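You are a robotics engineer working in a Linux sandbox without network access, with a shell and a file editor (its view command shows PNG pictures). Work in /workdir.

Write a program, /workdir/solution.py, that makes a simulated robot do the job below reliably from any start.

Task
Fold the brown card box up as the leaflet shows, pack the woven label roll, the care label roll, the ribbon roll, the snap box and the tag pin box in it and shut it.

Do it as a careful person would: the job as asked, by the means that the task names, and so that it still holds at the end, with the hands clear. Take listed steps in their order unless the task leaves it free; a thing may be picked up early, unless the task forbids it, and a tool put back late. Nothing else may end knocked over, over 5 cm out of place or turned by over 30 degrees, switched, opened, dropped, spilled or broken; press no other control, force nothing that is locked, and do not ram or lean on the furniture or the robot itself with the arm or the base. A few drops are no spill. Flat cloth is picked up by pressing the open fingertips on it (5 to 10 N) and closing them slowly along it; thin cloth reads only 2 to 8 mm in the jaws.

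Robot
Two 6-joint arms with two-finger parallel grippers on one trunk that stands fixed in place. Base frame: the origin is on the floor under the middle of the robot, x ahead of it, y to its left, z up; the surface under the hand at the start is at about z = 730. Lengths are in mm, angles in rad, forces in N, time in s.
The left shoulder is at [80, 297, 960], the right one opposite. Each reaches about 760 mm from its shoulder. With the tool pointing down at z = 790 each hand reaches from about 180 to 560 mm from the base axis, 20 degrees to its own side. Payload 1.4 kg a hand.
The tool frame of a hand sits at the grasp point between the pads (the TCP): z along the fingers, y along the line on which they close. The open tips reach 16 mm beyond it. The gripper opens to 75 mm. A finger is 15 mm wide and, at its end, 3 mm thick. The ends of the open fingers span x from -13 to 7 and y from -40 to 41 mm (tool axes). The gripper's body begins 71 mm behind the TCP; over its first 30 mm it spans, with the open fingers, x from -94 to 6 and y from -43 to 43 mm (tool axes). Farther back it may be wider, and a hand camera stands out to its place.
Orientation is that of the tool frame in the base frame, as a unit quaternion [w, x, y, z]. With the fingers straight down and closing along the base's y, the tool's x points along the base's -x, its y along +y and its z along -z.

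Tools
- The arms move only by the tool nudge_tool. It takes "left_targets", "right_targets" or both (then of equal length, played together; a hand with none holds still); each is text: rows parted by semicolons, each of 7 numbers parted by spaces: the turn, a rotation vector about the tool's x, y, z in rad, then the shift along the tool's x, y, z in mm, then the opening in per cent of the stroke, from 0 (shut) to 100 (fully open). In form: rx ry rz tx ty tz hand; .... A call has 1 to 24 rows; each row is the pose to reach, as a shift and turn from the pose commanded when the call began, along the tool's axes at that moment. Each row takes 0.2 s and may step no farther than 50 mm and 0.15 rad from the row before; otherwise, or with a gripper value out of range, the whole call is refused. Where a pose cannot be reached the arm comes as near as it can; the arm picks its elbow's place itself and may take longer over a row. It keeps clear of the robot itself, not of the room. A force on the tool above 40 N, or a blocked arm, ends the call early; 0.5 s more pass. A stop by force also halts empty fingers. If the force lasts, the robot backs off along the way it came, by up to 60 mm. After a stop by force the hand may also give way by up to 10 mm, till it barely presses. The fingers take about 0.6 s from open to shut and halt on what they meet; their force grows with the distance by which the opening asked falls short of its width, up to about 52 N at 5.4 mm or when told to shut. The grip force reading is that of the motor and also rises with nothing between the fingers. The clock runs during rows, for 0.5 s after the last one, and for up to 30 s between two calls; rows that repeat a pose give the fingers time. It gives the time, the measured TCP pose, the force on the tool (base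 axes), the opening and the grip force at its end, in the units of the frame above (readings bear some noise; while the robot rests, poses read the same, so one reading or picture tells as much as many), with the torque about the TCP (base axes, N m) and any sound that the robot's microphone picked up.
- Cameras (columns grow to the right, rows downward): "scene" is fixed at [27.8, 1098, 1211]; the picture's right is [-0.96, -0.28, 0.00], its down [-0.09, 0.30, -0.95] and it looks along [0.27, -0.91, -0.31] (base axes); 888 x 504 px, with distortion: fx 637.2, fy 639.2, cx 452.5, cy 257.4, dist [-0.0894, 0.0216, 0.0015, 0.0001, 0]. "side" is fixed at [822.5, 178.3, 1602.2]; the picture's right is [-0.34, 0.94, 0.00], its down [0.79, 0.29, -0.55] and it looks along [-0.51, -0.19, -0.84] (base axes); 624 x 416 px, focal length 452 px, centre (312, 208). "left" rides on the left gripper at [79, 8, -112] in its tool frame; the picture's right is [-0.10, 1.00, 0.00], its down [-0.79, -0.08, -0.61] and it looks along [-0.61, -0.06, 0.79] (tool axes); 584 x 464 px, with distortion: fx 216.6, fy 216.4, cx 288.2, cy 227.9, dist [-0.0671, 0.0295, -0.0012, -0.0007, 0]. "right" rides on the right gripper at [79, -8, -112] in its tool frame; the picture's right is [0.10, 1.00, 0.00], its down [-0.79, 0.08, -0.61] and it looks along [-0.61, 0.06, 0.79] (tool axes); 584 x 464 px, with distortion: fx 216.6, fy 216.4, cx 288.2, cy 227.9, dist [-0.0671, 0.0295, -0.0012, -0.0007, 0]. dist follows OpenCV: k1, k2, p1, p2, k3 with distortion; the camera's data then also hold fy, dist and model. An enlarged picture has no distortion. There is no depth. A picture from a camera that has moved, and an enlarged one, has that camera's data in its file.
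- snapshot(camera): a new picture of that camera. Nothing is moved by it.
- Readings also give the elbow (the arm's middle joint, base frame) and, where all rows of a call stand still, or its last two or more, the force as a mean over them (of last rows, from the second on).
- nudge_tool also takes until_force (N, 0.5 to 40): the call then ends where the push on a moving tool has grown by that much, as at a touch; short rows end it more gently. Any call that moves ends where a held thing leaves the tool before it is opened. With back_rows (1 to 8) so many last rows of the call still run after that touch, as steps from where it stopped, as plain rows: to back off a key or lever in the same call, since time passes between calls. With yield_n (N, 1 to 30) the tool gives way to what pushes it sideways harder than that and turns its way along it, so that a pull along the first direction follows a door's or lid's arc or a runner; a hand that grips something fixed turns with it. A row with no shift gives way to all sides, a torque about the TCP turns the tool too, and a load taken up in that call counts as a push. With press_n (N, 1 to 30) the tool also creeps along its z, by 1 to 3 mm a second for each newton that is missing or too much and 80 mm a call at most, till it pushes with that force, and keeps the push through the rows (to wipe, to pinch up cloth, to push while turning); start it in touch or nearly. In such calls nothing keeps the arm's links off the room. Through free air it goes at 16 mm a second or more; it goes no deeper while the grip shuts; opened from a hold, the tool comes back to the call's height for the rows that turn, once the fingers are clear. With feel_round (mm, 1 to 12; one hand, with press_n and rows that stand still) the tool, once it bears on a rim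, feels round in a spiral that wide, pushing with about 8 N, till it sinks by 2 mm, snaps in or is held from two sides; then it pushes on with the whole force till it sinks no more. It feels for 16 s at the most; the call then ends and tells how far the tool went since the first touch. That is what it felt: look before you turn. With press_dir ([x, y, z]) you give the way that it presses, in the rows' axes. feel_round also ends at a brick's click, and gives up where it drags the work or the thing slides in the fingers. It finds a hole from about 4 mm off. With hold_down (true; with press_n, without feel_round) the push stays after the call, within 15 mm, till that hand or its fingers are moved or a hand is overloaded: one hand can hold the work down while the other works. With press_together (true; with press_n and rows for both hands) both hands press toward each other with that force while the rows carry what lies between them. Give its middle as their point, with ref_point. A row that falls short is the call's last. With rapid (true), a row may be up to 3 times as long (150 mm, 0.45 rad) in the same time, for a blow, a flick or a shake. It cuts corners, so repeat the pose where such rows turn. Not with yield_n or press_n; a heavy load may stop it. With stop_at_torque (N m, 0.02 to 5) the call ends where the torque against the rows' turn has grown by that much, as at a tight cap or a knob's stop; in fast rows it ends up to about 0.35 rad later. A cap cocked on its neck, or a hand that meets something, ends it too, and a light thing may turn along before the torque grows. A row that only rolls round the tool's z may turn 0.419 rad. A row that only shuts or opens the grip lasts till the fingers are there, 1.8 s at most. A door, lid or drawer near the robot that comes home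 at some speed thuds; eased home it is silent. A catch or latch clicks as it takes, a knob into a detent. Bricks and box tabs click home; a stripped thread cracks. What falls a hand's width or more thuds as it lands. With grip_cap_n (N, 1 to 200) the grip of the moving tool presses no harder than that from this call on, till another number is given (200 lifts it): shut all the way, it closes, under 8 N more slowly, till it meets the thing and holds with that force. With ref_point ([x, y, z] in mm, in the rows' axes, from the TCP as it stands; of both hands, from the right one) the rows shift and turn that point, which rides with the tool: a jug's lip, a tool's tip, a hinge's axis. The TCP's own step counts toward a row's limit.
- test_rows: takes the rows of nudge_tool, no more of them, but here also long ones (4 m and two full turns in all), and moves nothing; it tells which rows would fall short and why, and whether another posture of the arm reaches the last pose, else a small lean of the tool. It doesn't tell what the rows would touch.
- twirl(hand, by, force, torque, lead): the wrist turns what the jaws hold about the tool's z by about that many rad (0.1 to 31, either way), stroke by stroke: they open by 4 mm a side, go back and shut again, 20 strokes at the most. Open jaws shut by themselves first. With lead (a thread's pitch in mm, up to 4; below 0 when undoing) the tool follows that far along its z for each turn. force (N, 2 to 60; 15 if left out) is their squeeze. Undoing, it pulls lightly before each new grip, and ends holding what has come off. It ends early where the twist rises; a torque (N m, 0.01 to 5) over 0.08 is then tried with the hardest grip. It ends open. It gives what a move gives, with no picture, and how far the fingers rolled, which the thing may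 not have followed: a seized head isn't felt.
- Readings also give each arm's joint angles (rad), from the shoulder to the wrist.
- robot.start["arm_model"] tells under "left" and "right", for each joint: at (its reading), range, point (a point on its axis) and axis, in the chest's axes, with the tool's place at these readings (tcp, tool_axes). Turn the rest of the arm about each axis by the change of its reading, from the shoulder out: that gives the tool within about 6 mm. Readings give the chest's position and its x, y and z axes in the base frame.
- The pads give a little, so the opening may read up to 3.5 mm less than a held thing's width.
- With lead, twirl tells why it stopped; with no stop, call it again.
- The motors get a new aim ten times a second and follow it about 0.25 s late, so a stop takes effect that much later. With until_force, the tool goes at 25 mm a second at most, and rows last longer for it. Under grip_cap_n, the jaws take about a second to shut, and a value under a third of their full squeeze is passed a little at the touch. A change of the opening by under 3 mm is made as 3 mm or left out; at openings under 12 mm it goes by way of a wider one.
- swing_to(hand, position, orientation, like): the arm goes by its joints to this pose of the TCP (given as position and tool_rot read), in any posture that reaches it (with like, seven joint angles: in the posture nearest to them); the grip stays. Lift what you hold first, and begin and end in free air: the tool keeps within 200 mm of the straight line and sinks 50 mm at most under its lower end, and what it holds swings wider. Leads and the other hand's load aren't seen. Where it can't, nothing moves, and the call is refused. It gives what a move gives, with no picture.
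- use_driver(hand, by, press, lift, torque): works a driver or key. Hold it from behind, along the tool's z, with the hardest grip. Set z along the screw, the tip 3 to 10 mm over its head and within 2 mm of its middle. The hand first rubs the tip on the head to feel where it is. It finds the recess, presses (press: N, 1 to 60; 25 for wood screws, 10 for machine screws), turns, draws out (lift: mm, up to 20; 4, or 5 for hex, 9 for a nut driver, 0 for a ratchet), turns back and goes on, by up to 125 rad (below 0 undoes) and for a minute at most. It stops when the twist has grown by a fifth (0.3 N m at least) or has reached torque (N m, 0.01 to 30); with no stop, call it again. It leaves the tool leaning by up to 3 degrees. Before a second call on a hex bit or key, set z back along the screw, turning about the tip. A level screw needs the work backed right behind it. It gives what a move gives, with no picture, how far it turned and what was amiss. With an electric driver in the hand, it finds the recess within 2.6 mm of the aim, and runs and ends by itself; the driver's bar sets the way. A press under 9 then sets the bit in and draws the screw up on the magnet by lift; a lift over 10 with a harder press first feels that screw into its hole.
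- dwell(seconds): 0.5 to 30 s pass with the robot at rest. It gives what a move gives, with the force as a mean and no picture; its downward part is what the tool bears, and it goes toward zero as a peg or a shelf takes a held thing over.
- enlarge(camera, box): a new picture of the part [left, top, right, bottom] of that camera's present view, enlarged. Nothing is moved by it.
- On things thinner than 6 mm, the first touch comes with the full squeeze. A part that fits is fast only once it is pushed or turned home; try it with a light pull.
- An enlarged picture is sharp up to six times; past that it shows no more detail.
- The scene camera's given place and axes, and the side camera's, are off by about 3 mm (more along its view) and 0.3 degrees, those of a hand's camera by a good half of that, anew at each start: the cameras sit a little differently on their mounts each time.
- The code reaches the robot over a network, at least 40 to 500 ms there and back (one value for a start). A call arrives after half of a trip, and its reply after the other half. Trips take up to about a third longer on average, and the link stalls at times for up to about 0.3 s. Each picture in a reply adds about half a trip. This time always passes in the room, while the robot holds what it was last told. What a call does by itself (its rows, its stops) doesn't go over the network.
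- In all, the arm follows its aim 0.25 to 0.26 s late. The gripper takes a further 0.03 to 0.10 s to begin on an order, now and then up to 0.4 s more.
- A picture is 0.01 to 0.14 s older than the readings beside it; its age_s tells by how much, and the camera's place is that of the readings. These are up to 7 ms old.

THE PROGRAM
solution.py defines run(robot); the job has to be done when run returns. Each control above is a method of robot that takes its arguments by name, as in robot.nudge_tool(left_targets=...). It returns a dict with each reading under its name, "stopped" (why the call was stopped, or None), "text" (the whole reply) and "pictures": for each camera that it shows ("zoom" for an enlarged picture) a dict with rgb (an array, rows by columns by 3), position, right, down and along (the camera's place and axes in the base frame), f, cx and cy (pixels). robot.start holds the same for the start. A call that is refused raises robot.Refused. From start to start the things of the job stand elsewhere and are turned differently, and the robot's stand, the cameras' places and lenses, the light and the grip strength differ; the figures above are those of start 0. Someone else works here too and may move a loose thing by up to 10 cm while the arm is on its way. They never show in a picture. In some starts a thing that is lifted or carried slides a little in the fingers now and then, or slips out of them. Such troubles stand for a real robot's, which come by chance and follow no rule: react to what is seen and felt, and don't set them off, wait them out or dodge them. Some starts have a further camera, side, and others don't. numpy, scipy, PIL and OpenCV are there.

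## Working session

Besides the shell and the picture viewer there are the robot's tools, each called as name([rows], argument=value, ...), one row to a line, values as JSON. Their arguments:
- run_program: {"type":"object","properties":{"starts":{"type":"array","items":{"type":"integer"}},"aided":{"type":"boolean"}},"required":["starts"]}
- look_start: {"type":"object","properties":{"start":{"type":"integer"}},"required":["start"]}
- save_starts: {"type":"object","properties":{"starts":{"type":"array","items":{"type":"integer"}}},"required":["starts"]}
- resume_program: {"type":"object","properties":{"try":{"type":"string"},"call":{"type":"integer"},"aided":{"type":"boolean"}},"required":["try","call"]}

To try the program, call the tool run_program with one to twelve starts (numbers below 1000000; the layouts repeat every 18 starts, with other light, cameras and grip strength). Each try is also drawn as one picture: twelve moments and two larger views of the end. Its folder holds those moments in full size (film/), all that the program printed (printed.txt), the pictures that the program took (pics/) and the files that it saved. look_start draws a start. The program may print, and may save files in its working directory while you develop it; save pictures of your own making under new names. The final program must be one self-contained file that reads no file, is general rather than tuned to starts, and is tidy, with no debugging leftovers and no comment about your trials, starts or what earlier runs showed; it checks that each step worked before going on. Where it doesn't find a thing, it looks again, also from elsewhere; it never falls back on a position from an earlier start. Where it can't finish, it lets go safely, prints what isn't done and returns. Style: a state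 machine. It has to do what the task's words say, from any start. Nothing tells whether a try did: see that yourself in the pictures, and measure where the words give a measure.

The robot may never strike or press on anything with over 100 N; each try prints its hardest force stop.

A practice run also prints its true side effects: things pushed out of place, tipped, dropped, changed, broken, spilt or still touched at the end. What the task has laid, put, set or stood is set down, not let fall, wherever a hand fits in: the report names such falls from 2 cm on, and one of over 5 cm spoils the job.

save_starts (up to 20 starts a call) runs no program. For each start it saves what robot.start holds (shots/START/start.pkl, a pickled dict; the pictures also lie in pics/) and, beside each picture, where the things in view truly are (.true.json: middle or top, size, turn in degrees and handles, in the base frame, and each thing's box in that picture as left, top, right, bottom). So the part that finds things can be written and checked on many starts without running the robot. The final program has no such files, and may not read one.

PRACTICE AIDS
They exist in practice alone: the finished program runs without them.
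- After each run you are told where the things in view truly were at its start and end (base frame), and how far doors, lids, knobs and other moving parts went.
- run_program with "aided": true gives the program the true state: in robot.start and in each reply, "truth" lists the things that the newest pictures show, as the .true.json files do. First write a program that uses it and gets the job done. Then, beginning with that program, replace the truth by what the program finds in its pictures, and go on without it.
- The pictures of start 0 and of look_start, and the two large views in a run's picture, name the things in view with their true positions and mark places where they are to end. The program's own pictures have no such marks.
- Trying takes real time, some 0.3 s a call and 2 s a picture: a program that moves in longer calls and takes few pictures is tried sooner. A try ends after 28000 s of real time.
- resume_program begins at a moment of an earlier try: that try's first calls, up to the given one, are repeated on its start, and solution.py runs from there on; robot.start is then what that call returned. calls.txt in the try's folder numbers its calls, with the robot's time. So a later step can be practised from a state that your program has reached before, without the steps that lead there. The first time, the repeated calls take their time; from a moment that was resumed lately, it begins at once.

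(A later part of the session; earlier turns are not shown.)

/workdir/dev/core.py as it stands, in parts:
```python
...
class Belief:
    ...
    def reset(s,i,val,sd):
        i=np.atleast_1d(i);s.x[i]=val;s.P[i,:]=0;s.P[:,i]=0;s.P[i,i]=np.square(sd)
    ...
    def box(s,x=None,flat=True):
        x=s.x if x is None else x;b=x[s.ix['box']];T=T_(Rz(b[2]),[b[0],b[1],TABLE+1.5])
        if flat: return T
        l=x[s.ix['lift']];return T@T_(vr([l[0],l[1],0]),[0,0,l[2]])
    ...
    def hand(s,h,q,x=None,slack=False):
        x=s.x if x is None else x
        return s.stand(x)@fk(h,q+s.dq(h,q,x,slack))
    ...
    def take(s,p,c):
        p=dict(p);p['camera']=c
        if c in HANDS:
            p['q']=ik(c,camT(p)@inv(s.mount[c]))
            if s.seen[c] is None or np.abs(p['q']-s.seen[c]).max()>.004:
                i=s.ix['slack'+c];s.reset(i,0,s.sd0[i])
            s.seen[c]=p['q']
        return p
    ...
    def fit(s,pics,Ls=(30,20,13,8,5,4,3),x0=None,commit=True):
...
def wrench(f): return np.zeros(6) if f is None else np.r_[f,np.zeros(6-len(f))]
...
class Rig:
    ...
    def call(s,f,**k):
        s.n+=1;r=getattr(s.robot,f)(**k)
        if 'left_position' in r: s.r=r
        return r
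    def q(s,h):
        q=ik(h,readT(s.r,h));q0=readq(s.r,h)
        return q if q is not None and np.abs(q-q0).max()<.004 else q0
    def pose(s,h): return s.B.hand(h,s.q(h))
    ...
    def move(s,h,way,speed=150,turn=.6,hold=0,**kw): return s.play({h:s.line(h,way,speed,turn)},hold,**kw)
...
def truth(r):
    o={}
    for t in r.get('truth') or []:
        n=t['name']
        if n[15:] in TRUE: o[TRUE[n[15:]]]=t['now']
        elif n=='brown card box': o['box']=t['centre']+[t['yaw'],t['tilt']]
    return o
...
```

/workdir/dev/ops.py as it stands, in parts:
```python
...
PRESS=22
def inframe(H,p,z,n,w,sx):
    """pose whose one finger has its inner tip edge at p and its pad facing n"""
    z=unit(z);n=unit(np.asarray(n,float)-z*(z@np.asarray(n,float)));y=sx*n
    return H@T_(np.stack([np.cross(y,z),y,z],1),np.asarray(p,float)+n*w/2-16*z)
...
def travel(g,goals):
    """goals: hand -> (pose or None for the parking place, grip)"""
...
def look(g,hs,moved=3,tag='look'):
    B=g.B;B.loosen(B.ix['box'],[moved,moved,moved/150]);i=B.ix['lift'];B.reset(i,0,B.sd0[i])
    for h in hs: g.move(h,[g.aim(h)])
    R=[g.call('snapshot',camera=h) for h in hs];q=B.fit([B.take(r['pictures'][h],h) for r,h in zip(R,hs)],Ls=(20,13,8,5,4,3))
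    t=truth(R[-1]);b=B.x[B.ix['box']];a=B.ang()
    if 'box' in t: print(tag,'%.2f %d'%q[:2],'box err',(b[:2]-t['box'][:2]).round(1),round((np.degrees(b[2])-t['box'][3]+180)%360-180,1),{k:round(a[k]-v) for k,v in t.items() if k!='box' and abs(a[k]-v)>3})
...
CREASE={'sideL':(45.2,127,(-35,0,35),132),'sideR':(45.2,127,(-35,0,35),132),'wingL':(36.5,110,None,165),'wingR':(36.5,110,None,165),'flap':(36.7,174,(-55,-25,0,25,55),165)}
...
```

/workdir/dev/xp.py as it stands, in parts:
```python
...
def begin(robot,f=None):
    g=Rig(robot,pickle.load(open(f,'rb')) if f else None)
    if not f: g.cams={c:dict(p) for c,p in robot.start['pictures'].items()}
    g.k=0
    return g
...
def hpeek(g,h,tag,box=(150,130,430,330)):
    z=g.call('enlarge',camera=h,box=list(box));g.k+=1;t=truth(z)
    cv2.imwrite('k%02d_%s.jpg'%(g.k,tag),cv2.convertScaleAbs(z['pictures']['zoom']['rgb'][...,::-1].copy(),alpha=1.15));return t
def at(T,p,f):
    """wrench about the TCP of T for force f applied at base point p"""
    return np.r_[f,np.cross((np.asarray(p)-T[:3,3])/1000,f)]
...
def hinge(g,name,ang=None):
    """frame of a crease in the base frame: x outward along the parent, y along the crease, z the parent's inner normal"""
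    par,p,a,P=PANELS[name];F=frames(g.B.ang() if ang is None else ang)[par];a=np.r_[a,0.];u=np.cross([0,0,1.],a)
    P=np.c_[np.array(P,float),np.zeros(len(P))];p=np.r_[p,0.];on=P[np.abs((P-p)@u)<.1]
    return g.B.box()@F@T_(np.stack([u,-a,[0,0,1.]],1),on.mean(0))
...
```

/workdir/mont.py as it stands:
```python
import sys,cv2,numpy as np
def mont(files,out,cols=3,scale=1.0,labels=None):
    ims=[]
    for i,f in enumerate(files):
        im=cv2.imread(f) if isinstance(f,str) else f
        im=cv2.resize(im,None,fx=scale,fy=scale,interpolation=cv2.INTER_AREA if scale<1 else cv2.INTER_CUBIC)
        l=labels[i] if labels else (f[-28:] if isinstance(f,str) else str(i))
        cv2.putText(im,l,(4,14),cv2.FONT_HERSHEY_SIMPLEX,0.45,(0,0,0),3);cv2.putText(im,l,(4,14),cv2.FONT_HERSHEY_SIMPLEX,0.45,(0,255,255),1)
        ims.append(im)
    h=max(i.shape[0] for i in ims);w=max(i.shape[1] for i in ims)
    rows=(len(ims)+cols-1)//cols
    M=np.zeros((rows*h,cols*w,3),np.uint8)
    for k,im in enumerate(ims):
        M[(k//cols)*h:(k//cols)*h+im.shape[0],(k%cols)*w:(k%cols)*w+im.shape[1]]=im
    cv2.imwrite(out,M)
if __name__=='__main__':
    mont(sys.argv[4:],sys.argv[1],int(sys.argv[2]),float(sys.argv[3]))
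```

```bash
cd /workdir; cat > dev/log.sh <<'E'
#!/bin/bash
# compact view of the newest run's log
d=$(ls -d /workdir/runs/* | tail -1); sed -E "s/'//g; s/ +/ /g; s/\[ /[/g; s/\.0([],}])/\1/g" $d/printed.txt | cut -c1-${1:-150}
E
chmod +x dev/log.sh; dev/log.sh | sed -E 's/\} \[.*$/}/' | head -70
```

```text
sideL left (35, -0.3, 1) score 25 20 gap 28 [38. 48. 2.] [0.3 0. -0.9]
look 0.99 148 box err [0.4 -1.8] 0.0 {}
pivot {box: [380, 27, 731, 177, 0], sideL: 0.1, earFL: 0, front: 0, top: -0, earBL: 0, inner: -0, back: 0, sideR: 0, wingL: 0}
pushed {box: [380, 29, 731, 178, 0], earBR: 0.1, lid: -0.1}
0.0 e[46. -7. 13.] F[-4.1 0.1 1.5] {}
0.1 e[35. -1. 6.] F[-2.4 0.4 1.7] {}
1.0 e[20. -1. 7.] F[-0.3 0.7 0.3] {}
1.1 e[9. 1. 2.] F[0.7 1. 0.2] {}
2.0 e[-3. -1. 4.] F[0.8 1. 0.3] {}
2.1 e[-5. -0. 0.] F[0.2 0.9 0.8] {}
2.2 e[-3. -1. 1.] F[-0.3 0.8 1.2] {}
held {}
rest {}
sideR left (-35, 0.15, -1) score 20 23 gap 25 [-38. 48. 2.] [-0.1 0.5 -0.9]
look 0.74 84 box err [0.4 -0.8] -0.1 {sideL: 72}
pivot {box: [378, 29, 731, 178, 0], earFR: 0.1}
pushed {earBL: 0.1, lid: -0, wingL: 0}
0.0 e[-38. 13. -8.] F[3.9 0.4 -3.5] {inner: -0}
0.1 e[-30. 7. -1.] F[2. 0.6 -3.1] {}
1.0 e[-6. -5. 7.] F[0.2 0.2 -1.4] {}
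1.1 e[-2. -4. 5.] F[-0.5 -0. 1.5] {}
2.0 e[8. -1. 3.] F[-0.5 0.3 0.8] {}
2.1 e[4. 0. 1.] F[-0.2 0.5 1.2] {}
2.2 e[3. 0. 1.] F[0.2 0.7 1.6] {}
held {}
rest {wingL: 0}
SAVED sides call 77
earFL left [-0.4 -0.9 0. ] [0. 0. -1.] score 25 25 gap 30 [40. 35. 2.] [0. 0. -1.]
look 0.60 44 box err [1. -1.] 0.0 {sideR: 72, sideL: 72}
0.0 e[-3. 9. -2.] F[0.2 -0.7 0. ] {earFL: -0, earBR: 0.2, inner: -0}
0.1 e[-6. 10. -4.] F[-0.3 0.4 -0.3] {}
1.0 e[-7. -3. 1.] F[0.2 0.7 -0.3] {}
1.1 e[-2. -3. 2.] F[-0.2 0.3 0.1] {}
rest {}
earFR left [-0.6 -0.8 0.3] [-0.2 -0.2 -1. ] score 25 25 gap 31 [-0. 35. 2.] [0.2 0.2 -1. ]
look 0.09 9 box err [0.4 -1.2] 0.1 {sideR: 72, sideL: 72}
0.0 e[-0. 10. -4.] F[-0.1 0.1 0. ] {earFR: 0, earBL: 0.2}
0.1 e[2. 8. -3.] F[0.4 1.7 -0. ] {}
1.0 e[8. -6. 2.] F[-0.1 1.4 -0.6] {}
1.1 e[6. -5. 3.] F[0.4 0.8 -0.1] {}
1.2 e[2. -2. 3.] F[0.6 0.9 1. ] {}
rest {}
earBL right [-0.5 0.9 0. ] [0. 0. -1.] score 23 25 gap 34 [40. 0. 2.] [0.3 0. -0.9]
look 0.74 73 box err [-2.9 -2.9] -0.6 {sideR: 72, sideL: 73, earFR: 77}
0.0 e[-4. -11. -5.] F[0.3 0.7 -0.6] {wingL: 0}
0.1 e[2. -8. 1.] F[0.5 -0.5 0.2] {}
1.0 e[-10. 4. 0.] F[0.6 -0.7 0.1] {}
1.1 e[-4. 3. 1.] F[0.1 -0.3 0.4] {}
1.2 e[-2. 3. 2.] F[-0.2 -0. 0.8] {}
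rest {lid: -0.1}
earBR right [-0.2 -0.9 -0.3] [-0. 0.4 -0.9] score 25 22 gap 29 [-40. -0. 2.] [-0.3 -0.3 -0.9]
look 0.38 38 box err [-2.1 0.6] -0.7 {sideL: 73, earFL: 77, sideR: 72, earBL: 77}
0.0 e[-5. -11. -4.] F[-0.4 0.8 -0.3] {earFL: 0, top: -0, wingR: 0}
0.1 e[-1. -7. -3.] F[-0.2 0.1 -0.9] {}
1.0 e[13. 9. 5.] F[-0.3 -0.1 -0.6] {}
1.1 e[4. 2. 3.] F[0. -0.3 0.6] {}
1.2 e[2. 1. 3.] F[0.1 -0.6 1.9] {inner: -0}
rest {wingR: 0, lid: -0.1}
SAVED ears call 147
1 ears {box: [378, 29, 731, 178, 0]} (l, [-47.7, 2.3, 73.2], [-0.6, 0.4, -0.7]) (r, [83.3, 97, 83.7], [0.5, 0.5, -1.6])
front left (0, 0, 1) score 25 18 gap 37 [40. 40. 2.] [-0. 0.3 -0.9]
look 0.43 62 box err [-0.4 -0.8] -0.2 {sideR: 72, earBR: 77, earFR: 77, earFL: 77}
touch {inner: 0, earFR: 0}
rise9 {inner: 3, top: 3.6, front: 5.9}
rise18 {inner: 6.6, top: 7.6, front: 11.1}
rise36 {top: -0.1, inner: 0, front: 0}
rise60 {wingR: 0}
rise84 {}
SAVED front call 164
2 front {box: [378, 29, 731, 178, 0]} (l, [-6.2, -54.3, 90.4], [-3.4, 2.3, 0.4]) (r, [47.5, 40.2, -1.6], [-1.1, -2.7, 21.9])
```

```bash
cd /workdir; dev/log.sh 250 | grep -A1 pivot | sed -E 's/\{.*\}//'
```

```text
pivot  [-64.3 -36.9 0.3] [-118.7 -39.3 9.1] [3.6, -2, 23.1] 55.2 0.0
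pushed  [6.1 -39.5 47.2] [-65.9 -38.1 27.6] [4.7, -2.3, -0.2] 74.7 0.1
--
pivot  [90.9 -38. 4.7] [78.2 -37.6 2.9] [-0.5, 0.9, 16.8] 12.9 0.0
pushed  [70.5 -21.2 44. ] [-2. -23.6 62.1] [-1.9, 1.9, 0.2] 74.7 0.1
```

```bash
cd /workdir; cat > solution.py <<'E'
import sys;sys.path.insert(0,'/workdir/dev')
from ops import *
import copy
LOG=[]
def seen(g,h,tag,H,sx,zoom=False):
    B=copy.deepcopy(g.B);r=g.call('snapshot',camera=h);p=B.take(r['pictures'][h],h);i=B.ix['slack'+h];B.reset(i,0,[.01,.01,.01,.03,.03,.03]);q=B.fit([p],Ls=(20,13,8,5,4,3))
    w=g.r[h+'_gripper_width'];P=[[0,-sx*w/2,16],[0,sx*w/2,16]];Hb=inv(g.B.box())@H
    a=app(inv(H)@g.pose(h),P);b=app(inv(B.box(flat=False)@Hb)@B.hand(h,p['q'],slack=True),P)
    print(tag,'read',a[0],a[1],'seen',b[0],b[1],'%.2f'%q[0],w,g.r[h+'_grip_force'],{k:v for k,v in truth(r).items() if k!='box' and v>1})
    LOG.append((h,p['q'],wrench(g.push[h]),g.pose(h),g.B.box()@inv(B.box(flat=False))@B.hand(h,p['q'],slack=True)))
    if zoom: hpeek(g,h,tag,(170,190,410,330))
def test(g,name,h,c,cap,shove,ts,d=22.8):
    L=CREASE[name][0];print(name,h,c)
    def anchor(t,w,f=0,gr=0,z=1.5,sh=0):
        s,lat,sx=c;t=np.radians(t);z+=6*abs(lat);T=inframe(H,[-d,s,z],[np.sin(t),lat,-np.cos(t)],[1,0,0],w,sx)
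        return (T,at(T,app(H,[-d+sh*w,s+6*np.sign(lat),0]),H[:3,:3]@[-shove*(gr==0)*(f>0),0,-f]),gr)
    H=hinge(g,name);travel(g,{h:(anchor(-2.3,75,z=55)[0],100),OTHER[h]:(None,0)});look(g,[h]);H=hinge(g,name)
    g.move(h,[anchor(-2.3,75,gr=100,z=10)],speed=80,hold=1);seen(g,h,'hover',H,c[2])
    g.move(h,[anchor(-2.3,75,gr=100),anchor(-2.3,75,6,100,sh=.4)],speed=40,hold=1);seen(g,h,'touch',H,c[2])
    g.move(h,[anchor(-2.3,75,PRESS,100,sh=.4)]*2,speed=40);seen(g,h,'press',H,c[2],True)
    g.move(h,[anchor(-2.3,d+L,PRESS,sh=.25)]*5,speed=40,grip_cap_n=cap);seen(g,h,'pinch',H,c[2],True)
    w=g.r[h+'_gripper_width'];d=w-L
    for t in ts:
        f=anchor(t,w-t/4,PRESS);g.move(h,[f],turn=.3);seen(g,h,'t%d'%t,H,c[2],True)
    g.move(h,[(f[0],f[1],100),(f[0],f[1]/2,100),anchor(t,75,5,100),anchor(t,75,0,100,z=10),anchor(t,75,0,100,z=60)],turn=.3,speed=80)
def run(robot):
    g=begin(robot,'/workdir/runs/011_start4/s0.pkl')
    test(g,'sideL','left',(35,-.3,1),14.4,3.6,(1,))
    test(g,'sideR','left',(-35,.15,-1),14.4,3.6,(1,))
    test(g,'sideR','right',(35,0,1),14.4,3.6,(1,))
    test(g,'flap','right',(0,0,-1),20,4,(1,),26)
    pickle.dump(LOG,open('log.pkl','wb'))
E
python3 dev/dry.py 4
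```

```text
dry ok
```

resume_program(try="011_start4", call=15, aided=true)

```text
start 4: the program ran to its end; ended at 102 s after 68 calls; force stops 0; side effects: none; picture: runs/033_start4/film.png
truly, at the start (base frame, mm): brown card box middle [379.0, 28.0, 731.0], turned 177.0 degrees; woven label roll middle [491.0, -284.0, 739.0], turned 12.0 degrees; brown card box inside top [379.0, 26.0, 733.0], turned 177.0 degrees; care label roll middle [602.0, -163.0, 740.0], turned -83.0 degrees; ribbon roll middle [576.0, 24.0, 738.0], turned -171.0 degrees; snap box middle [693.0, 242.0, 740.0], turned 122.0 degrees; tag pin box middle [600.0, 123.0, 740.0], turned -125.0 degrees; brown card box wall top middle [384.0, 143.0, 731.0], turned to -0.0 degrees (shut 90.0, open 0.0); brown card box inner wall middle [386.0, 168.0, 731.0], turned to 0.0 degrees (shut 90.0, open 0.0); brown card box front wall middle [383.0, 117.0, 731.0], turned to -0.0 degrees (shut 90.0, open 0.0); brown card box right front ear middle [264.0, 125.0, 731.0], turned to -0.0 degrees (shut 90.0, open 0.0); brown card box left front ear middle [502.0, 114.0, 731.0], turned to -0.0 degrees (shut 90.0, open 0.0); brown card box right side middle [260.0, 33.0, 731.0], turned to 0.0 degrees (shut 90.0, open 0.0); brown card box left side middle [498.0, 22.0, 731.0], turned to 0.0 degrees (shut 90.0, open 0.0); brown card box back wall middle [375.0, -62.0, 731.0], turned to -0.0 degrees (shut 90.0, open 0.0); brown card box right back ear middle [256.0, -56.0, 731.0], turned to 0.0 degrees (shut 90.0, open 0.0)
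truly, at the end (base frame, mm): brown card box middle [379.0, 24.0, 732.0], turned 177.0 degrees; woven label roll middle [491.0, -284.0, 739.0], turned 12.0 degrees; brown card box inside top [379.0, 22.0, 733.0], turned 177.0 degrees; care label roll middle [602.0, -163.0, 740.0], turned -83.0 degrees; ribbon roll middle [576.0, 24.0, 738.0], turned -171.0 degrees; snap box middle [693.0, 242.0, 740.0], turned 122.0 degrees; tag pin box middle [600.0, 123.0, 740.0], turned -125.0 degrees; brown card box lid flap middle [367.0, -229.0, 732.0], turned to 0.8 degrees (shut 90.0, open 0.0); brown card box lid middle [371.0, -149.0, 731.0], turned to 0.0 degrees (shut 90.0, open 0.0); brown card box left lid wing middle [479.0, -157.0, 732.0], turned to 0.3 degrees (shut 90.0, open 0.0); brown card box right lid wing middle [262.0, -147.0, 732.0], turned to 0.2 degrees (shut 90.0, open 0.0); brown card box back wall middle [375.0, -65.0, 732.0], turned to -0.0 degrees (shut 90.0, open 0.0); brown card box left back ear middle [494.0, -71.0, 732.0], turned to 0.1 degrees (shut 90.0, open 0.0); brown card box right back ear middle [256.0, -59.0, 732.0], turned to 0.2 degrees (shut 90.0, open 0.0); small square tray middle [370.0, 410.0, 741.0], turned -90.0 degrees; brown card box left side middle [498.0, 18.0, 732.0], turned to 0.5 degrees (shut 90.0, open 0.0)
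truly, parts that move: brown card box wall top turns from 90 (shut) to 0 (open) degrees: -0 at the start, -0 to -0 on the way, -0 at the end; brown card box inner wall turns from 90 (shut) to 0 (open) degrees: 0 at the start, 0 to 0 on the way, -0 at the end; brown card box front wall turns from 90 (shut) to 0 (open) degrees: -0 at the start, -0 to 0.3 on the way, 0.3 at the end; brown card box right front ear turns from 90 (shut) to 0 (open) degrees: -0 at the start, -0 to 0.2 on the way, 0.2 at the end; brown card box left front ear turns from 90 (shut) to 0 (open) degrees: -0 at the start, -0 to -0 on the way, 0 at the end; brown card box right side turns from 90 (shut) to 0 (open) degrees: 0 at the start, 0 to 5 on the way, 1.3 at the end; brown card box left side turns from 90 (shut) to 0 (open) degrees: 0 at the start, 0 to 5.6 on the way, 0.5 at the end; brown card box back wall turns from 90 (shut) to 0 (open) degrees: -0 at the start, -0 to 0.2 on the way, -0 at the end
sideL left (35, -0.3, 1)
look 0.99 148 box err [ 0.1 -2. ] -0.0 {}
hover read [-27.   34.7  10.7] [47.9 33.2  7.7] seen [-26.3  34.7  10.3] [48.7 33.3  7.8] 1.01 75.0 0.1 {}
touch read [-25.9  34.1   4.1] [49.  32.7  1.1] seen [-25.5  34.2   4.8] [49.5 32.9  2.4] 1.03 75.0 0.1 {}
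press read [-27.1  34.9   2.2] [47.8 33.3 -1.1] seen [-25.5  34.2   4.7] [49.5 32.9  2.2] 1.02 75.0 0.0 {}
pinch read [-29.9  34.9   1.4] [38.9 33.7 -2.2] seen [-25.2  34.3   4.5] [43.7 33.2  2.3] 0.99 69.0 14.6 {}
t1 read [-29.9  35.9   1.3] [38.8 34.8  1.5] seen [-25.8  34.4   3.2] [42.9 33.3  4.9] 0.99 68.7 14.2 {'sideL': 5.6}
sideR left (-35, 0.15, -1)
look 1.00 127 box err [ 0.2 -1. ] 0.2 {}
hover read [-21.1 -36.7  10.4] [ 53.5 -36.1   7.4] seen [-20.5 -36.4  11.1] [ 54.1 -35.8   8. ] 1.02 74.7 0.0 {}
touch read [-21.1 -36.8   3. ] [ 53.6 -36.3  -0.1] seen [-20.5 -36.4   3.9] [ 54.1 -35.8   0.7] 1.00 74.7 0.0 {}
press read [-20.9 -38.3   1.5] [ 53.5 -37.9  -1.9] seen [-20.4 -36.4   3.7] [ 53.9 -36.1  -0.3] 0.99 74.4 0.1 {}
pinch read [-22.  -38.5   1.3] [ 48.7 -38.1  -2.4] seen [-20.4 -36.4   3.7] [ 50.3 -36.3  -0.4] 0.99 70.8 13.9 {}
t1 read [-21.5 -38.3   2. ] [ 46.2 -37.7   2.9] seen [-22.4 -36.5   4. ] [ 45.4 -36.3   4.9] 0.98 67.8 0.0 {}
sideR right (35, 0, 1)
look 0.97 115 box err [-0.5  0.8] -0.3 {}
hover read [-19.1  34.    9.2] [55.9 34.3  6.2] seen [-20.8  35.    9.2] [54.2 35.6  6.5] 0.95 75.0 0.0 {}
touch read [-18.3  34.1   0.2] [56.6 34.2 -2.7] seen [-20.5  35.8   0.7] [54.4 36.1 -2.1] 0.93 75.0 0.1 {}
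press read [-17.   33.9  -2.1] [57.7 34.  -5.3] seen [-20.4  35.8   0.4] [54.2 36.1 -3.1] 0.95 74.7 0.1 {}
pinch read [-18.6  35.1  -2.2] [49.4 35.2 -6.1] seen [-20.4  35.8   0.3] [47.6 36.1 -3.8] 0.97 68.1 14.8 {}
t1 read [-17.7  34.7  -2.2] [48.2 35.3 -0.3] seen [-20.6  35.7  -0.2] [45.4 36.3  1.4] 0.98 66.0 15.0 {'sideR': 5.0}
flap right (0, 0, -1)
look 0.98 122 box err [-0.6 -3.3] -0.3 {}
hover read [-28.4  -0.2  10.1] [46.6 -0.1  7. ] seen [-28.2   0.4  10.9] [46.8  0.5  7.7] 0.98 75.0 0.0 {}
touch read [-27.4  -1.   -0. ] [47.6 -0.6 -2.9] seen [-27.5  -0.9   1.2] [47.4 -0.7 -1.8] 0.91 75.0 0.2 {}
press read [-26.5  -1.4  -1.6] [48.4 -0.9 -4.2] seen [-27.5  -0.9   1. ] [47.4 -0.6 -2. ] 0.92 75.0 0.0 {}
pinch read [-25.7  -1.9  -1.8] [35.4 -1.7 -4.4] seen [-26.8  -0.9   0.6] [34.3 -1.1 -2.1] 0.95 61.2 18.7 {}
t1 read [-25.   -2.   -1.8] [35.9 -1.8 -1.1] seen [-27.1  -0.9  -0.1] [33.8 -1.3  0.6] 0.85 60.9 17.8 {'flap': 5.8}
```

```bash
cd /workdir; dev/log.sh | head -8; python3 mont.py v/a.png 3 0.7 runs/033_start4/k0[1-9]*.jpg
```

```text
sideL left (35, -0.3, 1)
look 0.99 148 box err [0.1 -2. ] -0.0 {}
hover read [-27. 34.7 10.7] [47.9 33.2 7.7] seen [-26.3 34.7 10.3] [48.7 33.3 7.8] 1.01 75.0 0.1 {}
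touch read [-25.9 34.1 4.1] [49. 32.7 1.1] seen [-25.5 34.2 4.8] [49.5 32.9 2.4] 1.03 75.0 0.1 {}
press read [-27.1 34.9 2.2] [47.8 33.3 -1.1] seen [-25.5 34.2 4.7] [49.5 32.9 2.2] 1.02 75.0 0.0 {}
pinch read [-29.9 34.9 1.4] [38.9 33.7 -2.2] seen [-25.2 34.3 4.5] [43.7 33.2 2.3] 0.99 69.0 14.6 {}
t1 read [-29.9 35.9 1.3] [38.8 34.8 1.5] seen [-25.8 34.4 3.2] [42.9 33.3 4.9] 0.99 68.7 14.2 {sideL: 5.6}
sideR left (-35, 0.15, -1)
```

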